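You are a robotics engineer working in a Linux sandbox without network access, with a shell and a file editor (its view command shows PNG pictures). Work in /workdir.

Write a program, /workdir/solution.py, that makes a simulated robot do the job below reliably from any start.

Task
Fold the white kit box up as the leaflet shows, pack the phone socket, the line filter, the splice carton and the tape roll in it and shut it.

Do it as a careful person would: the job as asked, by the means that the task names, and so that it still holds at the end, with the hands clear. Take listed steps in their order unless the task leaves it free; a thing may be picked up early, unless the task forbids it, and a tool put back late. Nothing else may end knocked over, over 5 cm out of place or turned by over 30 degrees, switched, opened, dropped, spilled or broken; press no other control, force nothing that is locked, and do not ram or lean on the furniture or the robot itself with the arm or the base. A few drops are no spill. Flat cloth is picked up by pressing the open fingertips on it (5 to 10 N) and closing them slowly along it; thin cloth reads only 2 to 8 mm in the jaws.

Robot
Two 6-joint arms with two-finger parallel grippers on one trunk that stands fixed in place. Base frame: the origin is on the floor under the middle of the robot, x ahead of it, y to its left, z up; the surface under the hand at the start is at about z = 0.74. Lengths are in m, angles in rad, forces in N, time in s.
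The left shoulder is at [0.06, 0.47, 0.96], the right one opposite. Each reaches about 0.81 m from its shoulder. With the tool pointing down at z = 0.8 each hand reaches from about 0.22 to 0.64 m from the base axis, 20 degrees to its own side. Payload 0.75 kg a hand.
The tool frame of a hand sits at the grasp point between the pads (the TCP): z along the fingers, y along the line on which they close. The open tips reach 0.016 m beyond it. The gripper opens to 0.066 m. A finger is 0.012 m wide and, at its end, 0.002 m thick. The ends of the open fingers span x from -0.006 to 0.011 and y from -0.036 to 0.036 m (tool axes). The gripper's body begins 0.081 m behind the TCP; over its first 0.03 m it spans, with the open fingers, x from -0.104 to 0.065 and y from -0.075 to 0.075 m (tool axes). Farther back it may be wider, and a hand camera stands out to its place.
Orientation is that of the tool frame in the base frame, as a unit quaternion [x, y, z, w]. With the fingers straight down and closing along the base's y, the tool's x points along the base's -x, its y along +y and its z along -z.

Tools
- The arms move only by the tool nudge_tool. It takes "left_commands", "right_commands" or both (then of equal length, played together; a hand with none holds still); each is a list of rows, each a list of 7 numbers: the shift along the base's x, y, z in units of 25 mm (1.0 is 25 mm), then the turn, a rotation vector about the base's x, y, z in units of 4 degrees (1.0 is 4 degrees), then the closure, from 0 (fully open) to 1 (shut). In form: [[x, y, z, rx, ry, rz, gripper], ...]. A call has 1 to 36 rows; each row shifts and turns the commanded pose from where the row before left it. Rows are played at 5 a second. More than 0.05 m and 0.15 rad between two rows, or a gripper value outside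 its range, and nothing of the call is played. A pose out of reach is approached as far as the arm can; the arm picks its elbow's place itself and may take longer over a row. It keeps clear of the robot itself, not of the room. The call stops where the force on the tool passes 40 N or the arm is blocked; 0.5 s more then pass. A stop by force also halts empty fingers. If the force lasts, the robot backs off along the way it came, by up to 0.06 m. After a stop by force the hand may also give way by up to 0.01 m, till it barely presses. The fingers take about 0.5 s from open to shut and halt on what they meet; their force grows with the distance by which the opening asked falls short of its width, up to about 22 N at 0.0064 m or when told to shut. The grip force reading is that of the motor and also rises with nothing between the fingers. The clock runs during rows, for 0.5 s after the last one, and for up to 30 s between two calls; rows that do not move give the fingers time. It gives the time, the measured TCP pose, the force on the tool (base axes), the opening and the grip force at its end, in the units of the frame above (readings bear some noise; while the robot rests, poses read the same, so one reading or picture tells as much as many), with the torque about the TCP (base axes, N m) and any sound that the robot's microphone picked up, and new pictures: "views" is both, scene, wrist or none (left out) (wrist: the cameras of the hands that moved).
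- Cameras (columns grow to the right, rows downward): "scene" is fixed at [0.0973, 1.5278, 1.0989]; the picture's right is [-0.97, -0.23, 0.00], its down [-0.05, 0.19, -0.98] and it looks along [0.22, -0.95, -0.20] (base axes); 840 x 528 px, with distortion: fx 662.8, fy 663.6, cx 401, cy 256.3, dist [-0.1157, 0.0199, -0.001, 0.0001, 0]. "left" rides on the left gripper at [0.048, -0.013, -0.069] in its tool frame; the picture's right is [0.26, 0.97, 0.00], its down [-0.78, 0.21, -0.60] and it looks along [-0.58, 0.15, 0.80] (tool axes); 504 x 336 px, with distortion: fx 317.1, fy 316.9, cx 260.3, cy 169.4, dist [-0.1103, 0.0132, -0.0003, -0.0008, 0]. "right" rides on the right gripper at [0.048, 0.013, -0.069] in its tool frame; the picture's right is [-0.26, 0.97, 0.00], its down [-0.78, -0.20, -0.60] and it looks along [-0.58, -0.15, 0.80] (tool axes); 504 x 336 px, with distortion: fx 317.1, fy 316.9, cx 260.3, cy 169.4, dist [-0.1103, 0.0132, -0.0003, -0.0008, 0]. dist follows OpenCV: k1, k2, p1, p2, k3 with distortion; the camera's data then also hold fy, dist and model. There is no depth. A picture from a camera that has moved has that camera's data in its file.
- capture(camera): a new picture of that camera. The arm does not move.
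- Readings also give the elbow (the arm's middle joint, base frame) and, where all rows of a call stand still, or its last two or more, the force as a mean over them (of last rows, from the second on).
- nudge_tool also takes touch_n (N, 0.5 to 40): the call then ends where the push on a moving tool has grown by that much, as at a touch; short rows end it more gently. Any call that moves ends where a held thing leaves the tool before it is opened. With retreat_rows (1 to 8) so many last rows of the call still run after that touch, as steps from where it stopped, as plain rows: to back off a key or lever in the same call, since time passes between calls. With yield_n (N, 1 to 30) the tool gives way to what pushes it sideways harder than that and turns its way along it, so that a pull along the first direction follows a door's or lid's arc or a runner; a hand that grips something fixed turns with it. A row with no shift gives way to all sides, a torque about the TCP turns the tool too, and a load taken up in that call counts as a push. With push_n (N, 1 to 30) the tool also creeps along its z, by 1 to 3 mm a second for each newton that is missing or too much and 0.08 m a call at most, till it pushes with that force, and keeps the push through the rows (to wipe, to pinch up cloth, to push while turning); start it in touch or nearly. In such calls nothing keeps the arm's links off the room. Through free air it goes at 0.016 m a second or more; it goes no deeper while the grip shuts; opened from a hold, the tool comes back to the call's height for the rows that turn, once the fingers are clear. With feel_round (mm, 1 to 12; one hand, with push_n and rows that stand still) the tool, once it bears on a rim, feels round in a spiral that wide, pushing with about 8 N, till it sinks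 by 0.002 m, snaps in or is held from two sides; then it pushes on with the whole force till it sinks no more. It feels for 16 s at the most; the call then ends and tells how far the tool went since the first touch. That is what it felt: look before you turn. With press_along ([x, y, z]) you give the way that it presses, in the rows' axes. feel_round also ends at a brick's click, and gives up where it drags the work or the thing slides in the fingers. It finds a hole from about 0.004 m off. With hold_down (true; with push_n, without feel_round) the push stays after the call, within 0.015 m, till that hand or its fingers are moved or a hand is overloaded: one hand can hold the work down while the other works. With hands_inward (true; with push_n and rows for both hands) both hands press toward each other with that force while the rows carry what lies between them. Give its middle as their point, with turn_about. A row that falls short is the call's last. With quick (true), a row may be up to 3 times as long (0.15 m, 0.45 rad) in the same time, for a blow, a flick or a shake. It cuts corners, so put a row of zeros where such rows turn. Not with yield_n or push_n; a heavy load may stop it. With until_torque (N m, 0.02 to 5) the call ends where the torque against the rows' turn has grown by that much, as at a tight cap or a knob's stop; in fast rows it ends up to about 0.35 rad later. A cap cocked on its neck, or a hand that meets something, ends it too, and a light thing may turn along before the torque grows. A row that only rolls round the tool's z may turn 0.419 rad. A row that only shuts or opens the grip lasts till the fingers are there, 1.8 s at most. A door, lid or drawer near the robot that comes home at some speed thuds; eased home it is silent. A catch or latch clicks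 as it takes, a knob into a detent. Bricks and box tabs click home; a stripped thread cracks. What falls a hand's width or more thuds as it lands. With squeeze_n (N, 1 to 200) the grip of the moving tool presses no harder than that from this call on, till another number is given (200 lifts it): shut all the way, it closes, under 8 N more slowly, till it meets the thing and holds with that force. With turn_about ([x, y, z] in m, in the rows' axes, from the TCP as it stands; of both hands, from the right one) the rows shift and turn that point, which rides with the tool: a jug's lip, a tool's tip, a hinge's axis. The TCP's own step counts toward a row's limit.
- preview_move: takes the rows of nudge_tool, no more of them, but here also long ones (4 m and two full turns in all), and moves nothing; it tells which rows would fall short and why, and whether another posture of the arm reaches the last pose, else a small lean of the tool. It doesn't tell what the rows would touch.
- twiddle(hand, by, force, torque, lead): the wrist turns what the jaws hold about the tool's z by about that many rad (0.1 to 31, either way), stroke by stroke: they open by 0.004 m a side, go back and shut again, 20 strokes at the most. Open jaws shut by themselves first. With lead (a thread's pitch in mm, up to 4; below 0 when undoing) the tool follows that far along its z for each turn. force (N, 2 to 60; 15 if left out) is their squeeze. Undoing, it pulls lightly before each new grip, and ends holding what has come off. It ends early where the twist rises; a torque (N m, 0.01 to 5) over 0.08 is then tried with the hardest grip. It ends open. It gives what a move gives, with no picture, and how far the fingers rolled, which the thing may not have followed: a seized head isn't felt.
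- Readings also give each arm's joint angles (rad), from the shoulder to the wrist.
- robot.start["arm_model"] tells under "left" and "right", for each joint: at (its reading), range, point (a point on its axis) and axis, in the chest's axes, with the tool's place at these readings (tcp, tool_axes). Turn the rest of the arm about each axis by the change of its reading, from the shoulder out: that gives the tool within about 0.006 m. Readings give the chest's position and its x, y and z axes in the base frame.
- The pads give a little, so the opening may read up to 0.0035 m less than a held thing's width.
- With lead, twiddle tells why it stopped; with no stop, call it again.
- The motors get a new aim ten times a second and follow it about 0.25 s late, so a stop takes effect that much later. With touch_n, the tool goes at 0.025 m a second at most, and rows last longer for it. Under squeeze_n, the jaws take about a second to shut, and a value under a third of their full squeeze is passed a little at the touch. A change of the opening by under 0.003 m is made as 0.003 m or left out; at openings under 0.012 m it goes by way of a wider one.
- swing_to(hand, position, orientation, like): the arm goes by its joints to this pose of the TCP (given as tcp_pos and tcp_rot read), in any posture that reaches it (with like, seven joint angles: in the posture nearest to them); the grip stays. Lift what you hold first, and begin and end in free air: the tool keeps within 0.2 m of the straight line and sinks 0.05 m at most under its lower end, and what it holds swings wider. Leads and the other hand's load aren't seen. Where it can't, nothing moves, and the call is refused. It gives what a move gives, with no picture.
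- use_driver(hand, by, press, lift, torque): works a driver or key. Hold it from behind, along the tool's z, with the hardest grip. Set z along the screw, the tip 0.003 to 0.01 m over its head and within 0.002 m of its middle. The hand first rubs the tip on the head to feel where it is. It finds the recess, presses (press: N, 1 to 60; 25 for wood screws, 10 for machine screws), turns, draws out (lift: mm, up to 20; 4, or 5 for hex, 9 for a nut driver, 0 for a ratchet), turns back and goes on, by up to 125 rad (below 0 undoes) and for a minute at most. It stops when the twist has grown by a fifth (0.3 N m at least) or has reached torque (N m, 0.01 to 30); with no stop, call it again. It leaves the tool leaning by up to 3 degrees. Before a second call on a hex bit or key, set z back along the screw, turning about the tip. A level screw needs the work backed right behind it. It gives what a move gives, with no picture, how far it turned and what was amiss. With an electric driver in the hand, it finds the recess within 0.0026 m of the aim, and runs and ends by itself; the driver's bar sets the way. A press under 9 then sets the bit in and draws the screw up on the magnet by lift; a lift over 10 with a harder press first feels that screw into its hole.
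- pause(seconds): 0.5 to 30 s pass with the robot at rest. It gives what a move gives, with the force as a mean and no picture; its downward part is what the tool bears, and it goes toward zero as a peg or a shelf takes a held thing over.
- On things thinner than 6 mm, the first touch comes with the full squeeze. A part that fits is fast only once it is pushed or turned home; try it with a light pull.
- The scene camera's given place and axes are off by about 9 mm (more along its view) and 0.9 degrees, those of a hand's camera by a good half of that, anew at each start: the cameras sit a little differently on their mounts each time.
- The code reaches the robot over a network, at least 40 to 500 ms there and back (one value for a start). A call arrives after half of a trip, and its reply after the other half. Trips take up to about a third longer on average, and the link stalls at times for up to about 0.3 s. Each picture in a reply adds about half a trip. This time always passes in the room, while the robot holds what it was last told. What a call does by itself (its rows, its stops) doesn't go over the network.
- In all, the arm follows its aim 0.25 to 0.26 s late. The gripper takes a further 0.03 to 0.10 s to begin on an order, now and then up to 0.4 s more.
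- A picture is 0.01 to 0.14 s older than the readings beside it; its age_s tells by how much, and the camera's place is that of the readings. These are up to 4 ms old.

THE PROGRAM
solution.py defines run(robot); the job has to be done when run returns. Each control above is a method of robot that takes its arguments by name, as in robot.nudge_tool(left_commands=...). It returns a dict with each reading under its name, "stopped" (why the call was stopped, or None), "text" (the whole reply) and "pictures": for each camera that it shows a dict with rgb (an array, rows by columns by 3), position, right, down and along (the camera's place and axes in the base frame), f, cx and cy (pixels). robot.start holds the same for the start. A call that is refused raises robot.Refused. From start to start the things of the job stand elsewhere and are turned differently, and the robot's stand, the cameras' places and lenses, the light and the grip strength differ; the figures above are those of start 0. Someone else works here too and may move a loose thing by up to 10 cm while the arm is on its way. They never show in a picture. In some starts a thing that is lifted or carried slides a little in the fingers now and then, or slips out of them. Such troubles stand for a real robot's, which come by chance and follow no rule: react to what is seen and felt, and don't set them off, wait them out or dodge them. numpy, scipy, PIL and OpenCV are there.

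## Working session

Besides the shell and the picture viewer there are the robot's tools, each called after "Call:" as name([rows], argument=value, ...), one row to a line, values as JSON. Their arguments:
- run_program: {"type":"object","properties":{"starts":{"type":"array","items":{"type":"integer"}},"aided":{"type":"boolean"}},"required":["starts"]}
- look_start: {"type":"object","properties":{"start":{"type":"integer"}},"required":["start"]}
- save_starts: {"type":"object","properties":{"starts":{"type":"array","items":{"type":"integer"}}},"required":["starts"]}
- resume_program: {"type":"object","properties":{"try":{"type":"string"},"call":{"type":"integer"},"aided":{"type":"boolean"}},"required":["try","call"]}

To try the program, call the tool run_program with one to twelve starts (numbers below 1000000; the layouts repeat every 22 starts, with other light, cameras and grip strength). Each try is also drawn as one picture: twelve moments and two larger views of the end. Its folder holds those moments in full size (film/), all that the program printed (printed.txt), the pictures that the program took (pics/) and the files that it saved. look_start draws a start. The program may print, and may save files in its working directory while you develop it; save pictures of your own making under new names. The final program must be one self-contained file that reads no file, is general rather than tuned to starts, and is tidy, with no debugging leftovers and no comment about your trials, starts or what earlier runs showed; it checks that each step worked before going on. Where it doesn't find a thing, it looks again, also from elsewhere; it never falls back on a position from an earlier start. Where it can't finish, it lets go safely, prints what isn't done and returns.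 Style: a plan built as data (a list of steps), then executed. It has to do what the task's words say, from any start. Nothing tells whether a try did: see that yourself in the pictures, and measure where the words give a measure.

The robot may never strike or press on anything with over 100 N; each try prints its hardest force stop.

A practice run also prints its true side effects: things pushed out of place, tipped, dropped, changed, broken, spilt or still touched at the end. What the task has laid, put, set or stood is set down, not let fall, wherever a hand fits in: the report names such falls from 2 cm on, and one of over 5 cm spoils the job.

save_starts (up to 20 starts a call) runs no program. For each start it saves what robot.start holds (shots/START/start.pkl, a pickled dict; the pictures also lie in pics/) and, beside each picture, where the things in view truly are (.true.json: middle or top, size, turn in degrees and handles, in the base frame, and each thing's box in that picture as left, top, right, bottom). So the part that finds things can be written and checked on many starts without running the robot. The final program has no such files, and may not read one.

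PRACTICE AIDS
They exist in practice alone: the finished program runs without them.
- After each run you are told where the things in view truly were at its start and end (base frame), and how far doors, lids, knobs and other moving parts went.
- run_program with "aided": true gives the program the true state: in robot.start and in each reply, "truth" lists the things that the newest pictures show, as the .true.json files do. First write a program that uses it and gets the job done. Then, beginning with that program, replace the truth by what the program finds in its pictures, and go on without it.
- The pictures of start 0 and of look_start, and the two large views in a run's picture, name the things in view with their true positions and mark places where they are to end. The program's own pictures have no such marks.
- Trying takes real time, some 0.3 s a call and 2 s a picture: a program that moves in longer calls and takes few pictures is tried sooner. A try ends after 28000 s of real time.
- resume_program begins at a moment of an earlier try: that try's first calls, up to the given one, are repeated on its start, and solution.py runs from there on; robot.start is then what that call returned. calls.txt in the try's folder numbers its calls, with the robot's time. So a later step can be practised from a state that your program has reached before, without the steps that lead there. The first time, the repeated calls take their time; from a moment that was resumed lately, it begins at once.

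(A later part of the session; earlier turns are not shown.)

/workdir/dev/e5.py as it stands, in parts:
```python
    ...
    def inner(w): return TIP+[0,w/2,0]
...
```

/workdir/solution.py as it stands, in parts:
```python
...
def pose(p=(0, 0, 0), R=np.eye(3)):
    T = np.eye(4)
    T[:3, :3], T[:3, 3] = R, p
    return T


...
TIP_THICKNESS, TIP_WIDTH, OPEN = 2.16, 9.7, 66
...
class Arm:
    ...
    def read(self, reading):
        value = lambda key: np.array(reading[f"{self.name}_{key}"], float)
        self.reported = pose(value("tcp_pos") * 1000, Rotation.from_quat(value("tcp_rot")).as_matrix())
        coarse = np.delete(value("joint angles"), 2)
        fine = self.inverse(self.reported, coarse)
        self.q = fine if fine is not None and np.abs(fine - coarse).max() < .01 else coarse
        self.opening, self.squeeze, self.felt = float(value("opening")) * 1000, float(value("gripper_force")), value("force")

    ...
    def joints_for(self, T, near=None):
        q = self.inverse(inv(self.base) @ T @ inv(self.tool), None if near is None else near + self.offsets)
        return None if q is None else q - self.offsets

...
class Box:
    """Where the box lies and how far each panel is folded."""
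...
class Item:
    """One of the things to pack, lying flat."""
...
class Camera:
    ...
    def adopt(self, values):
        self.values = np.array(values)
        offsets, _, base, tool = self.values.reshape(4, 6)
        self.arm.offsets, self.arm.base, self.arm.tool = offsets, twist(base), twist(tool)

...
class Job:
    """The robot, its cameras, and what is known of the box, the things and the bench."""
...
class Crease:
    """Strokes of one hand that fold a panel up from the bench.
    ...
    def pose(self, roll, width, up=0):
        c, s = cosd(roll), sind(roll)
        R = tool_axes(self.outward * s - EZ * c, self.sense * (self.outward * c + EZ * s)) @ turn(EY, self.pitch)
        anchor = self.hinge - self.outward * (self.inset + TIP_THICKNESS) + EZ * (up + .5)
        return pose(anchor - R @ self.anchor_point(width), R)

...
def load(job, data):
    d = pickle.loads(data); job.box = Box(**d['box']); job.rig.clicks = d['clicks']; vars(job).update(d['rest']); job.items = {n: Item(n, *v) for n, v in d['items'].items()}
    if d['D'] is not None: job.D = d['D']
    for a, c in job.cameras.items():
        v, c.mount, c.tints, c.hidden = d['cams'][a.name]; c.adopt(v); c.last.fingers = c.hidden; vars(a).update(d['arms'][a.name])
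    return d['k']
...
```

```bash
cd /workdir && cat src/z_dev.py | head -140; cat o.sh tt.sh; for s in 122 111; do echo == $s; tail -12 runs/064_start$s/out.txt | cut -c1-220; done
```

```text
import os, pickle, time, traceback
OUT = open('out.txt', 'w')
_m = re.search(r'(\d+)_start(\d+)', os.getcwd())
RUN, START = (int(_m[1]), int(_m[2])) if _m else (0, int(os.environ.get('START', 14)))
def say(*a): print(*a, file=OUT, flush=True)
def r1(v, n=1): return np.round(np.asarray(v, float), n).tolist()
AB = {'left side':'LS','right side':'RS','left front ear':'LFE','right front ear':'RFE','left back ear':'LBE','right back ear':'RBE','front wall':'FW','wall top':'WT','inner wall':'IW','back wall':'BW','lid':'LID','left lid wing':'LW','right lid wing':'RW','lid flap':'FL'}
class Log:
    def __init__(s, robot):
        s.r = robot; s.start = robot.start; s.Refused = robot.Refused; s.log = [('start', {}, dict(robot.start, pictures=dict(robot.start.get('pictures', {}))))]; s.truth = {}; s.take(robot.start)
    def hook(s, n, k, r): pass
    def take(s, r):
        if 'truth' in r: s.truth = {t['name'].replace('white kit box ', '').replace('white kit box', 'box'): t for t in r['truth']}
    def __getattr__(s, n):
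        f = getattr(s.r, n)
        def g(**k):
            r = f(**k); s.log.append((n, k, dict(r, pictures=dict(r.get('pictures') or {})))); s.take(r); s.hook(n, k, r)
            if n == 'nudge_tool':
                x = [l for l in r['text'].split('\n') if l and not l.startswith(('left_', 'right_', 'time', 'chest', 'left joints', 'right joints', 'stops so', 'picture')) and '.png' not in l]
                if x: say('   !', OFFSET + len(s.log) - 1, re.sub(r'\(the readings.*?\)', '', ' '.join(x))[:130])
            return r
        return g
def true_box(job):
    th = job.rig.robot.truth
    if 'box' not in th: return None
    if 'back wall' not in th and 'lid' in th:
        p = (np.array(th['lid']['pivot']) - th['box']['centre']) * 1000; p = turn(EZ, -th['box']['yaw']) @ p; th['back wall'] = dict(now=np.degrees(np.arctan2(p[2], p[1] - 94.6)), pivot=None)
    if 'lid' not in th and 'lid flap' in th:
        p = (np.array(th['lid flap']['pivot']) - th['box']['centre']) * 1000; p = turn(EZ, -th['box']['yaw']) @ p - EY * 94.6; lid = np.degrees(np.arccos(np.clip((p[1:] @ p[1:] - 52.1 ** 2 - 182 ** 2) / (2 * 52.1 * 182), -1, 1))) * (norm(p[1:]) < 230)
        th['lid'] = dict(now=lid, pivot=None); th.setdefault('back wall', dict(now=np.degrees(np.arctan2(p[2], p[1]) - np.arctan2(182 * sind(lid), 52.1 + 182 * cosd(lid))), pivot=None))
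    b = th['box']; flat = lambda *n: all(k in th and abs(th[k]['now']) < 2 for k in n)
    ref = {'left side': (-91, 0), 'right side': (91, 0), 'front wall': (0, -94.5), 'back wall': (0, 94.6)}
    if flat('front wall'): ref['wall top'] = (0, -146.6)
    if flat('back wall'): ref['lid'] = (0, 146.7)
    a = np.array([(0, 0)] + [v for k, v in ref.items() if k in th and th[k]['pivot'] is not None]); c = np.array([b['centre'][:2]] + [th[k]['pivot'][:2] for k in ref if k in th and th[k]['pivot'] is not None]) * 1000
    yaw = np.degrees(np.angle((((c - c.mean(0)) @ [1, 1j]) * ((a - a.mean(0)) @ [1, -1j])).sum())) if len(a) > 2 else b['yaw']
    return Box(*(c.mean(0) - turn(EZ, yaw)[:2, :2] @ a.mean(0)), yaw, {k: th[k]['now'] if k in th and k != 'floor' else job.box.angles[k] for k in PANELS})
TRACE = open('trace.txt', 'w'); STATES = {}; OFFSET = 0; FAKE = os.environ.get('FAKE'); RESUME = None; STOP = None; SNAP = ()
import sys
def angles_text(th, only=None): return ' '.join(f"{v}{th[k]['now']:.0f}" for k, v in AB.items() if k in th and abs(th[k]['now']) > 1.5 and (not only or k in only))
def call_no(job): return OFFSET + len(job.rig.robot.log) - 1
def box_error(job):
    b = true_box(job) if job.box else None
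    if b is None or not hasattr(job, 'D'): return b, ''
    E = inv(job.box.frame) @ job.D @ b.frame; th = job.rig.robot.truth
    return b, f"{E[0,3]:.1f},{E[1,3]:.1f},{heading(E):.1f}" + (f" tilt{th['box']['tilt']}" if th['box']['tilt'] > 1 else '')
def trace(job, n, k, r):
    if 'left_tcp_pos' not in r or job.box is None: return
    f = sys._getframe(2); names = []
    while f and len(names) < 2:
        if f.f_code.co_name not in ('g', 'call', 'play', 'move', 'hook', '<lambda>', 'travel', 'wrapped'): names.append(f'{f.f_code.co_name}:{f.f_lineno}')
        f = f.f_back
    t = f"c{call_no(job)} t{r['time_s']:.0f} {' '.join(names)}"; B = inv(job.box.frame)
    for a in job.rig.arms.values():
        if a.name + '_commands' in k or k.get('hand') == a.name:
            a.read(r); t += f" {a.name[0]}{str([round(v) for v in carry(B @ a.true_pose(), TIP)]).replace(' ', '')}e{str([round(v) for v in a.miss()]).replace(' ', '')} w{a.opening:.1f}/{a.width:.0f} g{a.squeeze:.0f} F{norm(a.felt):.0f}"
    if 'transfer' in t or 'set_down' in t:
        for a in job.rig.arms.values():
            for nm in SIZES:
                th = job.rig.robot.truth.get(nm)
                if th and hasattr(job, 'D') and a.name + '_commands' in k:
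                    p = carry(job.D, np.array(th['centre']) * 1000); d = p - carry(a.true_pose(), TIP)
                    if norm(d) < 60: t += f" {nm[:4]}{str([round(v) for v in d]).replace(' ', '')}t{th.get('tilt')}"
    print(t, '|', box_error(job)[1], angles_text(job.rig.robot.truth), file=TRACE, flush=True)
_locate, _look, _note, _plan, _calibrate = locate_box, Job.look, Job.note_item, plan_transfer, calibrate
def locate_box(pictures, box, loose):
    job = JOB; before = job.box; f = _locate(pictures, box, loose); job.box = f.box
    b, e = box_error(job); job.box = before; th = job.rig.robot.truth
    keep(job, pictures[-1], 'look', prior=vars(box), loose=dict(loose), n=len(pictures))
    say(f"  look c{call_no(job)}" + '+' * (len(pictures) - 1), f"{f.share:.2f} d{f.doubt:.1f}", e, *[f"{AB[n]}{f.box.angles[n]:.0f}" + (f"/{th[n]['now'] + (th['inner wall']['now'] if n == 'wall top' and 'inner wall' in th else 0):.0f}" if n in th else '') for n in loose])
    return f
LOOKS = []; SEEN = []
def keep(job, picture, kind, **more):
    c = next(c for c in job.cameras.values() if c.last is picture); b = true_box(job) if hasattr(job, 'D') else None; th = job.rig.robot.truth
    if b: F = job.D @ b.frame; b = dict(x=F[0, 3], y=F[1, 3], yaw=heading(F), angles=b.angles)
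    items = {n: (*carry(job.D, np.array(th[n]['centre']) * 1000), th[n]['yaw'] + heading(job.D), th[n].get('tilt')) for n in SIZES if n in th and hasattr(job, 'D')}
    LOOKS.append(dict(kind=kind, call=call_no(job), hand=c.arm.name, rgb=picture.rgb, focal=picture.focal, centre=picture.centre, dist=picture.dist, pose=picture.pose, q=picture.q,
                      fingers=picture.fingers, tints=c.tints, true=b, seen=[k for k in PANELS if k in th], items=items, box=vars(job.box), known={n: (i.x, i.y, i.yaw) for n, i in job.items.items()}, **more))
def note_item(job, picture, name):
    if not LOOKS or LOOKS[-1]['rgb'] is not picture.rgb: keep(job, picture, 'item', name=name, who=sys._getframe(1).f_code.co_name)
    old = dict(job.items); r = _note(job, picture, name); th = job.rig.robot.truth
    if name in th and hasattr(job, 'D'):
        c = carry(job.D, np.array(th[name]['centre']) * 1000); t = Item(name, c[0], c[1], th[name]['yaw'] + heading(job.D)); px = picture.project(t.points()); vis = (picture.shows(px) & (sample(picture.fingers, px) == 0)).mean()
        if r: i = job.items[name]; say(f"  see c{call_no(job)} {name[:6]} {i.x:.0f},{i.y:.0f} e{np.hypot(i.x - t.x, i.y - t.y):.0f},{0 if i.round else (i.yaw - t.yaw + 45) % 90 - 45:.0f}")
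        elif vis > .9: say(f"  MISS c{call_no(job)} {name[:6]} {t.x:.0f},{t.y:.0f}")
    elif r: i = job.items[name]; say(f"  see c{call_no(job)} {name[:6]} {i.x:.0f},{i.y:.0f}")
    return r
Job.note_item = note_item
def plan_transfer(job, arm, item, places, tilt):
    t = time.time(); m = _plan(job, arm, item, places, tilt)
    say(f"  plan {arm.name[0]} {item.name[:6]} n{len(places)}", f"tilt{np.degrees(np.arccos(-m.pose[2, 2])):.0f} skew{m.item.yaw - item.yaw:.0f} -> {m.goal.x:.0f},{m.goal.y:.0f}" if m else None, f't{time.time() - t:.0f}' * (time.time() - t > 3)); return m
ARM_KEYS = ('command', 'aim', 'width', 'force', 'drift', 'bias', 'adrift')
def dump(job, k):
    return pickle.dumps(dict(k=k, arms={n: {k: getattr(a, k) for k in ARM_KEYS} for n, a in job.rig.arms.items()}, box=job.box and vars(job.box), clicks=job.rig.clicks, D=getattr(job, 'D', None),
        cams={a.name: (c.values, c.mount, c.tints, c.hidden) for a, c in job.cameras.items()}, items={n: (i.x, i.y, i.yaw) for n, i in job.items.items()}, rest=dict(bench_end=job.bench_end, lost=job.lost, bare=job.bare, searched=job.searched, stirred=job.stirred, unsure=job.unsure, attempt=job.attempt)))
def load(job, data):
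    d = pickle.loads(data); job.box = Box(**d['box']); job.rig.clicks = d['clicks']; vars(job).update(d['rest']); job.items = {n: Item(n, *v) for n, v in d['items'].items()}
    if d['D'] is not None: job.D = d['D']
    for a, c in job.cameras.items():
        v, c.mount, c.tints, c.hidden = d['cams'][a.name]; c.adopt(v); c.last.fingers = c.hidden; vars(a).update(d['arms'][a.name])
    return d['k']
def logged(k, step):
    def work(job, *a):
        if job.box: STATES[call_no(job)] = dump(job, k)
        if job.attempt == 0: say(f"# {k} {step.goal} c{call_no(job)} t{job.rig.reply['time_s']:.0f}")
        if STOP is not None and k >= STOP: raise KeyboardInterrupt
        try: r = step.work(job, *a)
        except Trouble as e:
            say(f'  TROUBLE c{call_no(job)}', str(e)[:50]); SEEN.append((k, str(e)[:18]))
            if SEEN.count(SEEN[-1]) > 2: raise KeyboardInterrupt
            raise
        if k == 0 and true_box(job): job.D = job.box.frame @ inv(true_box(job).frame)
        if step.work is calibrate: c = job.cameras[job.rig.arms[a[0]]]; say('  cal', len(c.views), r1(c.misfits, 0))
        if r and k in SNAP: job.rig.robot.capture(camera='scene')
        return r
    return step._replace(work=work)
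_run, _init = run, Job.__init__
def run(robot):
    global OFFSET
    L = Log(robot); t = time.time(); PLAN[:] = [logged(k, s) for k, s in enumerate(PLAN)]
    if RESUME: OFFSET = RESUME[1]; L.start = dict(robot.start, pictures=pickle.load(open(f'/workdir/runs/{RESUME[0]:03d}_start{START}/first.pkl', 'rb')))
    pickle.dump(L.start['pictures'], open('first.pkl', 'wb'))
    def init(job, robot):
        global JOB
        JOB = job; _init(job, robot); L.hook = lambda n, k, r: trace(job, n, k, r)
        if RESUME:
            for c in job.cameras.values(): c.last.rgb = c.last.rgb
            del PLAN[:load(job, pickle.load(open(f'/workdir/runs/{RESUME[0]:03d}_start{START}/states.pkl', 'rb'))[RESUME[1]])]
    Job.__init__ = init
    try: _run(L)
    except KeyboardInterrupt: pass
    except Exception: say(traceback.format_exc()[-900:])
    finally: pickle.dump(LOOKS, open('looks.pkl', 'wb')); pickle.dump(STATES, open('states.pkl', 'wb')); pickle.dump(L.log, open('log.pkl', 'wb')); say('real', round(time.time() - t), 'sim', JOB.rig.reply.get('time_s'), '|', angles_text(L.truth))
# compact out.txt: sh o.sh RUN_GLOB [grep -v pattern] [width]
for d in runs/$1*; do echo "== $d"; grep -v "${2:-^zzz}" $d/out.txt | sed -e 's/^  *//; s/  */ /g; s/^look //; s/stopped in row/stop/; s/the held thing left.*/held/' | cut -c1-${3:-110} | awk '/^#/{printf "\n%s: ", $0; next}{printf "%s | ", $0}END{print ""}'; done; date +%T
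# compact trace: sh tt.sh RUN grep-pattern [keep-panels regex]
grep -h "$2" runs/$1/trace.txt | python3 -c "
import sys,re
for l in sys.stdin:
    a,b=l.rstrip().split('|'); a=a.split(); b=b.split(); print(a[0],*a[4:],*[x for x in b if ',' in x or 'tilt' in x or re.match('(${3:-LS|LFE|FW|WT|IW})[-0-9]',x)])"
== 122
  look c245 1.00 d0.6 -0.5,0.4,0.1 RW93/93
# 11 flap up c245 t746
  look c255 0.99 d1.0 -0.8,-0.1,0.0 FL29
  look c265 0.98 d0.9 0.7,0.8,0.2 FL58/58
  look c273 1.00 d0.9 -0.4,0.4,-0.1 FL69/68
# 12 inner wall's edge raised c273 t820
  TROUBLE c274 the left hand does not reach [399. -20. 761.]
  look c277 1.00 d1.0 -0.4,0.4,-0.1 WT1/-0
  TROUBLE c278 the left hand does not reach [398. -20. 761.]
  look c281 0.99 d0.9 -0.5,-0.0,-0.1 WT1/-0
  TROUBLE c282 the left hand does not reach [398. -19. 761.]
real 1250 sim 862.5 | LS78 RS81 RFE-6 RBE-6
== 111
# 11 flap up c284 t804
  look c293 1.00 d1.2 0.8,-0.2,0.0 FL16/16
  look c294+ 1.00 d0.6 0.2,-0.3,-0.0 FL16/16
  look c303 1.00 d1.1 0.3,1.2,0.1 FL34/36
  look c312 0.99 d1.1 0.2,0.0,0.2 FL62/62
# 12 inner wall's edge raised c312 t884
  TROUBLE c313 the left hand does not reach [400. -17. 779.]
  look c316 1.00 d0.9 0.6,0.5,0.1 WT1/-0
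  TROUBLE c317 the left hand does not reach [400. -18. 779.]
  look c320 1.00 d0.7 0.7,0.6,0.2 WT0/-0
  TROUBLE c321 the left hand does not reach [400. -18. 779.]
real 1304 sim 920.8 | LS73 RS79 RFE-4 RBE-4
```

```bash
cd /workdir && cat t3.py | head -40; cat fall.sh fo.sh; sed -n 1,80p fake.py
```

```text
import sys,pickle,numpy as np
exec(''.join(open(f).read() for f in sorted(__import__('glob').glob('src/[a-m]_*.py'))))
class R: pass
r=R(); r.start=pickle.load(open('shots/0/start.pkl','rb')); job=Job(r)
import json
for i in range(22):
    t=json.load(open(f'shots/{i}/pics/000_scene.true.json')); t=t if isinstance(t,list) else t.get('things',t)
    b=[x for x in t if x['name']=='white kit box'][0]; job.box=Box(b['centre'][0]*1000,b['centre'][1]*1000,b['yaw'])
    o=[]
    for rest in (0,22,45):
        s=Crease(job,job.left,'left side',rest); o.append(f'{s.room:.2f} p{s.pitch}')
    print(i,round(job.box.x),round(job.box.y),job.box.yaw,o)
for dx in (0,-10,-22):
    job.box=Box(385+dx,165,0); print(dx,[(n[:7],round(Crease(job,job.left,n,r).room,2)) for n in ('left side','left lid wing') for r in (0,45,65)])
cp /workdir/solution.py /tmp/sol.py; export SOL=/tmp/sol.py OMP_NUM_THREADS=1 OPENBLAS_NUM_THREADS=1
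echo ${@:-$(seq 0 21)} | tr ' ' '\n' | xargs -P 2 -I{} sh -c 'python3 /workdir/fake.py {} > /tmp/fake{}.txt 2>&1'
for s in "$@"; do echo -n "$s: "; cat /tmp/fake$s.txt | grep -v "^# \|cal [18]\|heard\|True$\|^  d[0-9]" | sed 's/ n[0-9]* / /' | uniq | tr '\n' '|' | sed 's/  */ /g; s/tilt0 //g; s/skew0 //g; s/plan //g; s/line f/F/g; s/splice/C/g; s/phone/S/g; s/tape r/T/g' | cut -c1-900; echo; done
# kinematic dry run without pictures: python3 fake.py START   (runs solution.py in /tmp/fSTART)
import sys,os,pickle,json,glob
os.environ['START']=sys.argv[1]; os.environ['FAKE']='1'; D_=f'/tmp/f{sys.argv[1]}'; os.makedirs(D_,exist_ok=True); os.chdir(D_); exec(compile(open(os.environ.get('SOL','/workdir/solution.py')).read(),'/workdir/solution.py','exec'))
TRUE={}
for f in glob.glob(f'/workdir/shots/{START%22}/pics/*.true.json'):
    t=json.load(open(f)); TRUE.update({x['name']:x for x in (t['things'] if isinstance(t,dict) else t)})
WORLD={n:Item(n,TRUE[n]['centre'][0]*1000,TRUE[n]['centre'][1]*1000,TRUE[n]['yaw']) for n in SIZES if n in TRUE}
HID=pickle.load(open('/workdir/runs/033_start14/cal.pkl','rb'))['cams']
def frames():
    f=sys._getframe(1)
    while f: yield f; f=f.f_back
class Fake:
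    Refused=type('Refused',(Exception,),{})
    def __init__(s):
        s.d=pickle.load(open(f'/workdir/shots/{START%22}/start.pkl','rb')); s.arm={h:Arm(h,s.d) for h in SIDE}; s.q={h:a.q for h,a in s.arm.items()}; s.T={h:a.forward(a.q) for h,a in s.arm.items()}
        s.shot=s.d.pop('pictures'); s.t=0; s.S={h:200 for h in SIDE}; s.start=dict(s.rep(),pictures=s.shot)
    def rep(s,pics=(),text=''):
        d=dict(s.d,text=text,stopped=None,time_s=s.t)
        for h in SIDE: T=s.arm[h].forward(s.q[h]); d[h+'_tcp_pos']=T[:3,3]/1000; d[h+'_tcp_rot']=Rotation.from_matrix(T[:3,:3]).as_quat(); d[h+'_joint angles']=np.insert(s.q[h],2,0)
        d['pictures']={h:s.shot[h] for h in pics}; return d
    def capture(s,camera): return dict(pictures={camera:s.shot[camera]})
    def swing_to(s,hand,position,orientation,like): s.q[hand]=np.delete(like,2); s.T[hand]=s.arm[hand].forward(s.q[hand]); s.t+=2; return s.rep()
    def nudge_tool(s,**k):
        moved=[h for h in SIDE if h+'_commands' in k]; F={f.f_code.co_name:f for f in frames()}; who=[n for n in F if n not in('nudge_tool','g','call','play','move','travel')][:2]
        for h in moved:
            a=s.arm[h]; Q=[s.q[h]]; s.S[h]=k.get('squeeze_n',s.S[h]); mine=JOB.rig.arms[h]; low=9e9; near=9e9
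            for r in k[h+'_commands']:
                r=np.array(r); T=s.T[h]; T=s.T[h]=pose(T[:3,3]+r[:3]*25,expr(np.radians(r[3:6]*4))@T[:3,:3]); q=a.inverse(T,Q[-1]); assert q is not None,'out of reach'; Q.append(q)
                w=min(66,66*(1-r[6])+8*(s.S[h]<100))
                if 'transfer' in F and w<30: w=F['transfer'].f_locals['move'].span
                s.d[h+'_opening']=w/1000; s.d[h+'_gripper_force']=min(s.S[h],22); tips=carry(T,TIP)
                if tips[2]<830: near=min(near,carry(T,-EZ*130)[0],tips[0]-10)
            s.q[h]=mine.aim.copy(); Q=np.array(Q); v=np.abs(np.diff(Q,axis=0)).max(); m=np.abs(Q[:,4]).min()
            if v>.3 or m<.1 or k.get('quick') or near<205: say(f'   ~ {who} {h} n{len(Q)-1} maxstep {v:.2f} min q4 {m:.2f} near {min(near,999):.0f}',k.get('quick',''))
        s.t+=.2*len(k[moved[0]+'_commands'])+.8
        if 'transfer' in F and 'down' in F['transfer'].f_locals: m=F['transfer'].f_locals['move']; WORLD[m.goal.name]=m.goal
        return s.rep(moved if k.get('views') else (),'heard: click, click' if 'click_tabs' in F else '')
def _add(c,picture,box,slack): c.views.append((picture,0,0)); c.tints=(.96,.6); return True
def _adj(c,box,free): c.misfits=[]; return box
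def _ff(c): c.hidden=HID[c.arm.name][3]
Camera.add_view,Camera.adjust,Camera.find_fingers=_add,_adj,_ff
b=TRUE['white kit box']
def find_blank(job): return Box(b['centre'][0]*1000,b['centre'][1]*1000,b['yaw'])
def locate_box(pictures,box,loose):
    free=Freedom(box,loose); d=free.doubts(sum(free.promise(p) for p in pictures)).max()
    say(f'  d{d:.1f}' + '+' * (len(pictures) - 1), *[AB[n] for n in loose]) if d>1.1 or len(pictures)>1 else 0
    return Fit(box.but(angles={'wall top':min(box.angles['wall top'],8)} if 'wall top' in loose and len(loose)==1 else {}),1,1,d)
def find_item(p,name,known=None):
    if name not in WORLD: return None,0
    px=p.project(WORLD[name].points()); return WORLD[name],(p.shows(px)&(sample(p.fingers,px)==0)).mean()*.7
def bare_bench(p):
    px=p.project(GRID+EZ*BENCH); return p.shows(px)&(sample(p.fingers,px)==0)&(GRID[...,0]>280)&(GRID[...,0]<600)&(GRID[...,1]>-400)
Job.note_item=_note
run(Fake()); print(''.join(l[:170].rstrip()+'\n' for l in open('out.txt')))
```

```bash
cd /workdir && cat > ld.py <<'EOF'
# load(run, start, call) -> job at that state; exec this file
import sys,pickle,numpy as np,glob,re,os
_src=''.join(open(f).read() for f in sorted(glob.glob('/workdir/src/[a-m]_*.py')))
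exec(compile(_src,'/workdir/solution.py','exec'))
def r1(v,n=1): return np.round(np.asarray(v,float),n).tolist()
def load_job(run,start,call=None):
    d=f'/workdir/runs/{run:03d}_start{start}/'
    S=pickle.load(open(d+'states.pkl','rb')); L=pickle.load(open(d+'log.pkl','rb'))
    if call is None: return sorted(S)
    class R: pass
    r=R(); r.start=dict(L[call][2],pictures=pickle.load(open(d+'first.pkl','rb'))); job=Job(r)
    s=pickle.loads(S[call]); job.box=Box(**s['box']); vars(job).update(s['rest']); job.items={n:Item(n,*v) for n,v in s['items'].items()}; job.D=s['D']
    for a,c in job.cameras.items():
        v,c.mount,c.tints,c.hidden=s['cams'][a.name]; c.adopt(v); vars(a).update(s['arms'][a.name])
    job.L=L
    return job
EOF
cat > an51.py <<'EOF'
exec(open('ld.py').read())
for st in (122,111,126,120,127,123,116,118,112,113,131):
    o=open(f'runs/064_start{st}/out.txt').read(); c=int(re.search(r"# 12 inner.*? c(\d+)",o)[1])
    job=load_job(64,st,c); arm=job.left
    s=Crease(job,arm,'inner wall',0); print(st,r1([job.box.x,job.box.y,job.box.yaw]),'room',round(s.room,3),s.sense,s.pitch,s.top)
    s.inset=9.7
    for T in (s.pose(0,OPEN,75),s.pose(-1.4,66,4),s.pose(36,50)):
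        print('    ',r1(arm.joints_for(T),2))
EOF
python3 an51.py
```

```text
122 [376.6, 151.6, 6.3] room 0.163 -1 0 36
     [0.96, 1.09, 0.51, 0.02, 1.54, 1.1]
     [0.97, 1.22, 0.51, 0.01, 1.44, 1.1]
     [0.82, 0.77, 1.52, 0.9, 0.48, 0.23]
111 [388.5, 154.9, 2.9] room 0.156 -1 0 36
     [0.94, 1.11, 0.46, 0.11, 1.58, 0.97]
     [0.94, 1.23, 0.46, 0.1, 1.47, 0.98]
     [0.78, 0.79, 1.48, 0.98, 0.56, 0.13]
126 [383.0, 147.5, 1.1] room 0.164 -1 0 36
     [0.99, 1.09, 0.53, -0.05, 1.5, 1.08]
     [1.0, 1.21, 0.53, -0.06, 1.4, 1.09]
     [0.84, 0.78, 1.51, 0.83, 0.49, 0.23]
120 [404.1, 159.8, 0.9] room 0.159 -1 0 36
     [0.94, 1.09, 0.51, 0.02, 1.53, 0.96]
     [0.94, 1.21, 0.51, 0.01, 1.43, 0.97]
     [0.77, 0.8, 1.47, 0.89, 0.58, 0.11]
127 [403.5, 155.6, 3.1] room 0.191 -1 -12 36
     [0.99, 1.03, 0.64, -0.15, 1.4, 1.07]
     [0.99, 1.16, 0.63, -0.17, 1.3, 1.09]
     [0.84, 0.77, 1.54, 0.84, 0.32, 0.23]
123 [390.6, 158.8, 0.2] room 0.184 -1 -12 36
     [1.02, 0.96, 0.8, -0.2, 1.31, 1.1]
     [1.03, 1.08, 0.8, -0.22, 1.21, 1.13]
     [0.87, 0.74, 1.61, 0.88, 0.29, 0.16]
116 [407.1, 155.8, 0.4] room 0.198 -1 -12 36
     [0.99, 0.97, 0.76, -0.12, 1.3, 1.02]
     [0.99, 1.1, 0.76, -0.14, 1.2, 1.05]
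     [0.83, 0.75, 1.57, 0.95, 0.3, 0.1]
118 [384.8, 150.4, 2.4] room 0.15 -1 -12 36
     [1.04, 1.01, 0.7, -0.23, 1.37, 1.05]
     [1.04, 1.13, 0.7, -0.25, 1.27, 1.08]
     [0.9, 0.75, 1.59, 0.76, 0.26, 0.22]
112 [388.5, 160.5, -0.1] room 0.214 -1 0 36
     [0.97, 1.0, 0.7, -0.0, 1.43, 1.0]
     [0.97, 1.12, 0.71, -0.02, 1.32, 1.01]
     [0.8, 0.77, 1.54, 0.91, 0.53, 0.1]
113 [390.9, 159.5, 1.4] room 0.19 -1 -12 36
     [1.03, 1.04, 0.64, -0.26, 1.45, 1.03]
     [1.03, 1.16, 0.63, -0.28, 1.35, 1.05]
     [0.88, 0.77, 1.55, 0.7, 0.34, 0.23]
131 [392.6, 161.4, 0.3] room 0.178 -1 0 36
     [0.97, 1.06, 0.58, -0.08, 1.49, 0.97]
     [0.98, 1.18, 0.59, -0.09, 1.39, 0.98]
     [0.81, 0.78, 1.52, 0.8, 0.53, 0.12]
```

```bash
cd /workdir && for s in 112 131; do echo == $s; grep -n "^# 2[0-9]" runs/064_start$s/out.txt | cut -c1-80; tail -12 runs/064_start$s/out.txt | cut -c1-200; tail -14 runs/064_start$s/trace.txt | cut -c1-210; done
```

```text
== 112
84:# 20 back wall and lid up c507 t1442
86:# 21 phone socket packed c523 t1493
90:# 22 line filter packed c534 t1521
94:# 23 splice carton packed c547 t1553
102:# 24 tape roll packed c570 t1609
110:# 25 lid still up c591 t1659
112:# 26 lid shut c592 t1662
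  plan l tape r n21 tilt0 skew0 -> 347,148 
# 25 lid still up c591 t1659
  look c592 0.87 d0.9 -0.1,1.2,-0.0 BW18/19 LID5/4
# 26 lid shut c592 t1662
   ! 600 stopped in row 2 (left hand): the arm was blocked (hand on something outside); the commanded pose is now the measured one
  TROUBLE c600 a move was stopped: stopped in row 2 (left hand): 
  look c611 0.28 d19.9 9.5,-8.6,-9.8 BW90/34 LID77/15
  look c612+ 0.90 d0.7 -0.3,1.5,0.2 BW33/34 LID16/15
  TROUBLE c619 the left camera has no view of [388. 165. 742.]
  TROUBLE c623 the left camera has no view of [388. 165. 742.]
  TROUBLE c623 the left camera has no view of [388. 165. 742.]
real 2447 sim 1762.3 | LS90 RS91 LBE87 RBE88 WT96 BW33 LID14 LW82 RW93 FL66
c610 t1707 park:1091 withdraw:1107 l[-84,283,259]e[-1,0,1] w66.1/66 g0 F7 | 18.5,-27.3,-2.8 LS90 RS91 LBE87 RBE88 BW34 LID15 LW82 RW93 FL66
c611 t1710 picture_from:1119 view:1132 l[-61,217,217]e[-1,1,-2] w66.1/66 g0 F8 | 18.5,-27.3,-2.8 LS90 RS91 LBE87 RBE88 WT96 BW34 LID15 LW82 RW93 FL66
c612 t1727 picture_from:1119 view:1132 l[-85,135,253]e[0,1,-1] w66.1/66 g0 F7 | 18.7,-27.1,-2.6 LS90 LFE90 LBE87 RBE88 WT96 BW34 LID15 LW82 RW93 FL66
c613 t1740 slide_box:1423 bring_to:1437 l[-91,0,87]e[1,-1,-1] w60.0/60 g0 F10 | -0.6,1.3,0.0 LS90 RS91 LFE90 RFE90 LBE87 FW90 WT96 IW83 BW34 LW82
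c614 t1742 slide_box:1425 bring_to:1437 l[-92,0,16]e[0,0,-2] w60.0/60 g0 F4 | -0.6,1.3,0.0 LS90 RS91 LFE90 RFE90 LBE87 RBE88 FW90 WT96 IW83 BW34
c615 t1744 slide_box:1426 bring_to:1437 l[-93,1,15]e[-1,1,-3] w0.9/0 g33 F3 | -2.2,1.2,-0.1 LS90 RS91 LFE90 RFE90 LBE87 RBE88 FW90 WT96 IW83 BW34
c616 t1746 slide_box:1428 bring_to:1437 l[-91,-3,20]e[1,-3,2] w0.9/0 g33 F8 | -0.4,-6.1,-0.6 LS90 RS91 LFE90 RFE90 LBE87 RBE88 FW90 WT96 IW83 BW33
c617 t1747 settle:379 slide_box:1429 l[-91,-3,20]e[1,-3,2] w0.9/0 g33 F9 | -0.4,-5.9,-0.4 LS90 RS91 LFE90 RFE90 LBE87 RBE88 FW90 WT96 IW83 BW33
c618 t1748 settle:379 slide_box:1429 l[-91,-3,20]e[1,-3,2] w0.9/0 g33 F10 | -0.4,-5.5,-0.6 LS90 RS91 LFE90 RFE90 LBE87 RBE88 FW90 WT96 IW83 BW33
c619 t1752 slide_box:1430 bring_to:1437 l[-94,5,86]e[-2,5,-2] w55.7/56 g0 F6 | -0.7,-5.5,-0.4 LS90 LFE90 RFE90 LBE87 RBE88 FW90 WT96 IW83 BW33 LW82
c620 t1754 withdraw:1104 reach:2003 l[-95,8,84]e[-1,4,-2] w55.7/56 g0 F8 | -0.6,-5.5,-0.4 LS90 RS91 LFE90 LBE87 RBE88 FW90 WT96 IW83 BW33 LW82
c621 t1755 withdraw:1104 reach:2003 l[-95,7,152]e[-1,3,-4] w55.7/56 g0 F5 | -0.7,-5.5,-0.4 LS90 LFE90 LBE87 RBE88 FW90 WT96 IW83 BW33 LID14 LW82
c622 t1757 withdraw:1104 reach:2003 l[-95,8,212]e[-1,4,-3] w55.7/56 g0 F4 | -0.7,-5.5,-0.4 LS90 LFE90 LBE87 FW90 WT96 IW83 BW33 LID14 LW82 FL66
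c623 t1762 park:1091 withdraw:1107 l[-90,266,258]e[-2,1,0] w55.7/56 g0 F7 | -0.6,-5.4,-0.4 LS90 RS91 LBE87 RBE88 WT96 BW33 LID14 LW82 RW93 FL66
== 131
79:# 20 back wall and lid up c468 t1412
81:# 21 phone socket packed c484 t1465
90:# 22 line filter packed c502 t1516
99:# 23 splice carton packed c522 t1574
107:# 24 tape roll packed c542 t1629
115:# 25 lid still up c562 t1690
118:# 26 lid shut c564 t1704
  look c564+ 0.93 d0.7 -0.3,1.1,-0.4 BW22/22 LID-1/-2
# 26 lid shut c564 t1704
   ! 572 stopped in row 2 (left hand): the arm was blocked (hand on something outside); the commanded pose is now the measured one
  TROUBLE c572 a move was stopped: stopped in row 2 (left hand): 
  look c583 0.94 d2.0 -0.7,1.4,-0.6 BW33/35 LID17/15
  look c584+ 0.50 d2.0 1.5,1.7,-2.2 BW33/36 LID17/17
  look c585++ 0.61 d0.9 1.6,1.8,-0.1 BW32/32 LID15/14
  look c586++ 0.82 d0.8 0.5,1.6,-0.1 FL60/60 RS92/90 RBE89/89 RW95/92 LS91/91 LBE88/88 LW83/83 BW32/32 LID15/14
  TROUBLE c591 the left camera has no view of [388. 165. 742.]
  TROUBLE c595 the left camera has no view of [388. 165. 742.]
  TROUBLE c595 the left camera has no view of [388. 165. 742.]
real 2534 sim 1826.0 | LS90 RS90 LBE88 RBE89 WT90 BW32 LID14 LW83 RW92 FL60
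c582 t1751 park:1091 withdraw:1107 l[-86,262,259]e[0,0,0] w66.1/66 g0 F7 | 13.0,-26.3,-2.6 LS91 RS90 LBE88 RBE89 BW35 LID15 LW83 RW92 FL59
c583 t1754 picture_from:1119 view:1132 l[-75,248,209]e[-1,0,0] w66.1/66 g0 F9 | 13.0,-26.3,-2.6 LS91 RS90 LBE88 RBE89 WT90 BW35 LID15 LW83 RW92 FL59
c584 t1768 picture_from:1119 view:1132 l[-19,227,209]e[1,2,-1] w66.1/66 g0 F3 | 1.4,1.8,-2.2 LS91 RS90 LBE88 RBE89 WT90 BW36 LID17 LW83 RW92 FL79
c585 t1778 picture_from:1119 view:1132 l[-114,73,258]e[0,1,1] w66.1/66 g0 F5 | 1.3,2.0,-1.6 LS91 LFE90 LBE88 RBE89 WT90 BW32 LID14 LW83 RW92 FL60
c586 t1791 picture_from:1119 view:1132 l[-85,164,199]e[0,0,0] w66.1/66 g0 F8 | 1.3,1.7,-0.2 LS91 RS90 LBE88 RBE89 WT90 BW32 LID14 LW83 RW92 FL60
c587 t1807 slide_box:1423 bring_to:1437 l[-92,0,88]e[0,0,0] w60.0/60 g0 F9 | 0.7,1.6,-0.0 LS91 LFE90 RFE90 LBE88 RBE89 FW90 WT90 IW90 BW32 LW83
c588 t1809 slide_box:1425 bring_to:1437 l[-91,0,19]e[1,0,1] w60.0/60 g0 F4 | 0.6,1.6,-0.0 LS91 RS90 LFE90 RFE90 LBE88 RBE89 FW90 WT90 IW90 BW32
c589 t1811 slide_box:1426 bring_to:1437 l[-92,1,18]e[0,1,0] w0.9/0 g33 F5 | -0.8,1.1,-0.3 LS91 RS90 LFE90 RFE90 LBE88 RBE89 FW90 WT90 IW90 BW32
c590 t1813 slide_box:1428 bring_to:1437 l[-93,-1,18]e[-1,-1,0] w0.9/0 g33 F8 | -1.4,-1.6,-1.1 LS90 RS90 LFE90 RFE90 LBE88 RBE89 FW90 WT90 IW90 BW32
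c591 t1816 slide_box:1430 bring_to:1437 l[-92,1,88]e[0,1,0] w55.7/56 g0 F6 | -1.5,-1.7,-1.1 LS90 LFE90 RFE90 LBE88 RBE89 FW90 WT90 IW90 BW32 LW83
c592 t1817 withdraw:1104 reach:2003 l[-93,2,88]e[-1,1,0] w55.7/56 g0 F7 | -1.5,-1.7,-1.1 LS90 LFE90 RFE90 LBE88 RBE89 FW90 WT90 IW90 BW32 LW83
c593 t1819 withdraw:1104 reach:2003 l[-92,2,157]e[0,1,-1] w55.7/56 g0 F5 | -1.5,-1.7,-1.1 LS90 LFE90 RFE90 LBE88 RBE89 FW90 WT90 IW90 BW32 LW83
c594 t1820 withdraw:1104 reach:2003 l[-93,3,218]e[0,1,0] w55.7/56 g0 F6 | -1.5,-1.7,-1.1 LS90 LFE90 RFE90 LBE88 FW90 WT90 IW90 BW32 LID14 LW83
c595 t1826 park:1091 withdraw:1107 l[-88,267,258]e[0,2,0] w55.7/56 g0 F8 | -1.3,-1.7,-1.0 LS90 RS90 LBE88 RBE89 WT90 BW32 LID14 LW83 RW92 FL60
```

```bash
cd /workdir && tail -22 runs/064_start117/out.txt | cut -c1-160; grep -n "lift:\|release:\|seat:" runs/064_start117/trace.txt | tail -16 | cut -c1-200
```

```text
  look c143++ 0.02 d19.9 134.9,46.9,-179.7 tilt70 LS80/69 RS104/25
  look c144++ 0.13 d11.9 -97.0,330.9,-111.4 tilt66 LS43/69 RS44/25
  look c145++ 0.12 d16.9 -217.1,39.1,102.8 tilt62 LS42/69 RS14/25
  look c146++ 0.06 d4.5 -93.8,-95.1,137.2 tilt68 LS81/69 RS59/25
  TROUBLE c146 the box is not to be made out
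  look c148 0.28 d19.8 57.2,254.0,2.8 tilt69 RS40/25
  look c149+ 0.17 d2.4 -67.5,247.1,16.0 tilt51 RS98/25
  look c150++ 0.08 d4.0 -31.6,141.5,92.6 tilt53 RS101/25
  look c151++ 0.07 d6.3 214.1,308.3,-168.3 tilt72 LS71/69 RS92/25
  look c152++ 0.06 d6.2 -4.6,-64.2,-157.3 tilt76 LS77/69 RS59/25
  look c153++ 0.01 d19.9 186.8,23.3,-154.0 tilt55 LS81/69 RS105/25
  look c154++ 0.01 d19.9 -20.2,-189.9,125.9 tilt43 LS80/69 RS97/25
  TROUBLE c154 the box is not to be made out
  look c156 0.18 d19.7 -50.5,-78.1,88.5 tilt21 RS2/25
  look c157+ 0.09 d16.8 -49.5,-80.5,88.6 tilt21 RS3/25
  look c158++ 0.10 d18.6 -50.8,-87.4,89.0 tilt21 RS1/25
  look c159++ 0.05 d19.6 -103.0,-204.5,92.4 tilt21 LS77/69 RS56/25
  look c160++ 0.14 d19.8 -51.8,-88.3,89.1 tilt21 LS80/69 RS-1/25
  look c161++ 0.10 d18.8 -103.5,-145.5,83.9 tilt21 LS77/69 RS102/25
  look c162++ 0.07 d6.7 -84.4,-75.1,77.3 tilt21 LS77/69 RS104/25
  TROUBLE c162 the box is not to be made out
real 1063 sim 659.6 | LS69 RS25 BW-26 LID5
104:c122 t433 settle:379 seat:1314 l[115,8,4]e[2,-2,1] w64.8/66 g0 F2 | -0.0,0.0,-0.0 LS71
105:c123 t434 settle:379 seat:1314 l[113,10,3]e[0,0,-1] w64.8/66 g0 F12 | -0.0,0.0,-0.0 LS71
106:c124 t436 seat:1315 lift:1324 l[114,10,-1]e[1,0,-1] w64.5/66 g0 F19 | -0.0,0.0,-0.0 LS71
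107:c125 t439 lift:1325 crease:1453 l[112,10,-1]e[1,0,-1] w61.1/56 g7 F22 | -0.0,0.0,-0.0 LS71
108:c126 t442 lift:1333 crease:1453 l[103,12,10]e[-6,2,-3] w53.1/52 g0 F15 | -3.3,1.1,0.6 LS71 RS7
109:c127 t443 release:1345 lift:1338 l[103,12,10]e[-6,2,-3] w54.1/54 g0 F14 | -3.3,1.1,0.6 LS71 RS7
110:c128 t446 release:1346 lift:1338 l[115,11,69]e[0,1,-1] w65.9/66 g0 F11 | -5.1,1.8,0.6 LS71 RS7
113:c131 t460 seat:1312 lift:1324 l[111,11,76]e[-2,1,0] w65.9/66 g0 F11 | -0.5,0.7,-0.1 LS71 RS7
114:c132 t462 seat:1313 lift:1324 l[109,11,4]e[-3,1,-1] w65.9/66 g0 F3 | -0.5,0.7,-0.1 LS71 RS7
115:c133 t463 settle:379 seat:1314 l[109,12,0]e[-3,2,-4] w65.9/66 g0 F11 | -1.4,1.0,-0.1 LS71 RS6
116:c134 t464 settle:379 seat:1314 l[112,10,3]e[-1,0,-1] w65.9/66 g0 F5 | -1.4,1.0,-0.1 LS71 RS6
117:c135 t466 seat:1315 lift:1324 l[112,9,0]e[0,-1,-1] w65.4/66 g0 F23 | -1.5,1.0,-0.2 LS71 RS6
118:c136 t468 lift:1325 crease:1453 l[110,9,-1]e[-1,-1,-1] w61.4/56 g7 F22 | -1.5,1.0,-0.2 LS71 RS7
119:c137 t473 lift:1333 crease:1453 l[101,10,20]e[2,0,-2] w53.0/48 g2 F16 | -3.2,0.9,0.8 LS71 RS56
120:c138 t474 release:1345 lift:1338 l[100,11,19]e[1,1,-3] w53.0/54 g0 F7 | -4.8,1.9,0.2 LS71 RS25
121:c139 t479 release:1346 lift:1338 l[111,8,68]e[-1,-2,-3] w65.9/66 g0 F12 | 33.9,0.1,0.8 tilt60 LS71 RS25 BW-3
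```

```bash
cd /workdir && cat lk.py; ls runs/064_start117/pics | tail -30 | tr '\n' ' '; ls runs/064_start117/film; sed -n 119,126p runs/064_start117/trace.txt | cut -c1-200; python3 lk.py 064_start117 140 141 142 143
```

```text
# montage of kept pictures: python3 lk.py RUN call call ...   (draws the true box and the true items)
exec(open('/workdir/ds.py').read())
ES={e['call']:e for e in entries(sys.argv[1])}; ims=[]
for c in map(int,sys.argv[2:]):
    e=ES[c]; p=pic(e); im=np.ascontiguousarray(p.rgb[...,::-1]).copy()
    for n,t in e['items'].items():
        for q in p.project(Item(n,t[0],t[1],t[3]).points()[-40:]):
            if np.abs(q).max()<1e4: cv2.circle(im,tuple(map(int,q)),1,(255,0,255),-1)
    G=GRID[::4,::4]; b=bare_bench(p)[::4,::4]
    for q in p.project(G[b]+EZ*BENCH): cv2.circle(im,tuple(map(int,q)),1,(255,128,0),-1)
    ims.append(im)
mont(ims,'/workdir/v/a.png',min(3,len(ims)),1,sys.argv[2:])
184_left.json 184_left.png 187_left.json 187_left.png 188_left.json 188_left.png 189_left.json 189_left.png 190_left.json 190_left.png 192_left.json 192_left.png 193_left.json 193_left.png 194_left.json 194_left.png 197_left.json 197_left.png 198_left.json 198_left.png 199_left.json 199_left.png 200_left.json 200_left.png 201_left.json 201_left.png 203_left.json 203_left.png 204_left.json 204_left.png 00_0s.png
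01_26s.png
02_64s.png
03_93s.png
04_131s.png
05_172s.png
06_209s.png
07_264s.png
08_331s.png
09_425s.png
10_533s.png
11_660s.png
c137 t473 lift:1333 crease:1453 l[101,10,20]e[2,0,-2] w53.0/48 g2 F16 | -3.2,0.9,0.8 LS71 RS56
c138 t474 release:1345 lift:1338 l[100,11,19]e[1,1,-3] w53.0/54 g0 F7 | -4.8,1.9,0.2 LS71 RS25
c139 t479 release:1346 lift:1338 l[111,8,68]e[-1,-2,-3] w65.9/66 g0 F12 | 33.9,0.1,0.8 tilt60 LS71 RS25 BW-3
c140 t482 picture_from:1119 view:1132 l[73,202,161]e[-1,-1,-2] w65.9/66 g0 F10 | -4.6,211.0,-7.4 tilt59 LS71 RS25 BW-3
c141 t488 picture_from:1119 view:1132 l[-73,95,252]e[0,-1,-2] w65.6/66 g0 F10 | -161.7,57.5,14.3 tilt48 LS71 RS25
c142 t496 picture_from:1119 view:1132 l[-115,37,275]e[-3,0,-2] w65.9/66 g0 F7 | -97.3,2.6,91.4 tilt88 LS69 RS25 BW14
c143 t504 picture_from:1119 view:1132 l[50,-1,319]e[-3,0,-3] w65.9/66 g0 F10 | 128.4,25.4,176.3 tilt70 LS69 RS25 BW14
c144 t511 picture_from:1119 view:1132 l[86,123,312]e[-3,0,-2] w65.9/66 g0 F9 | 117.9,214.9,-126.0 tilt66 LS69 RS25 BW13
```

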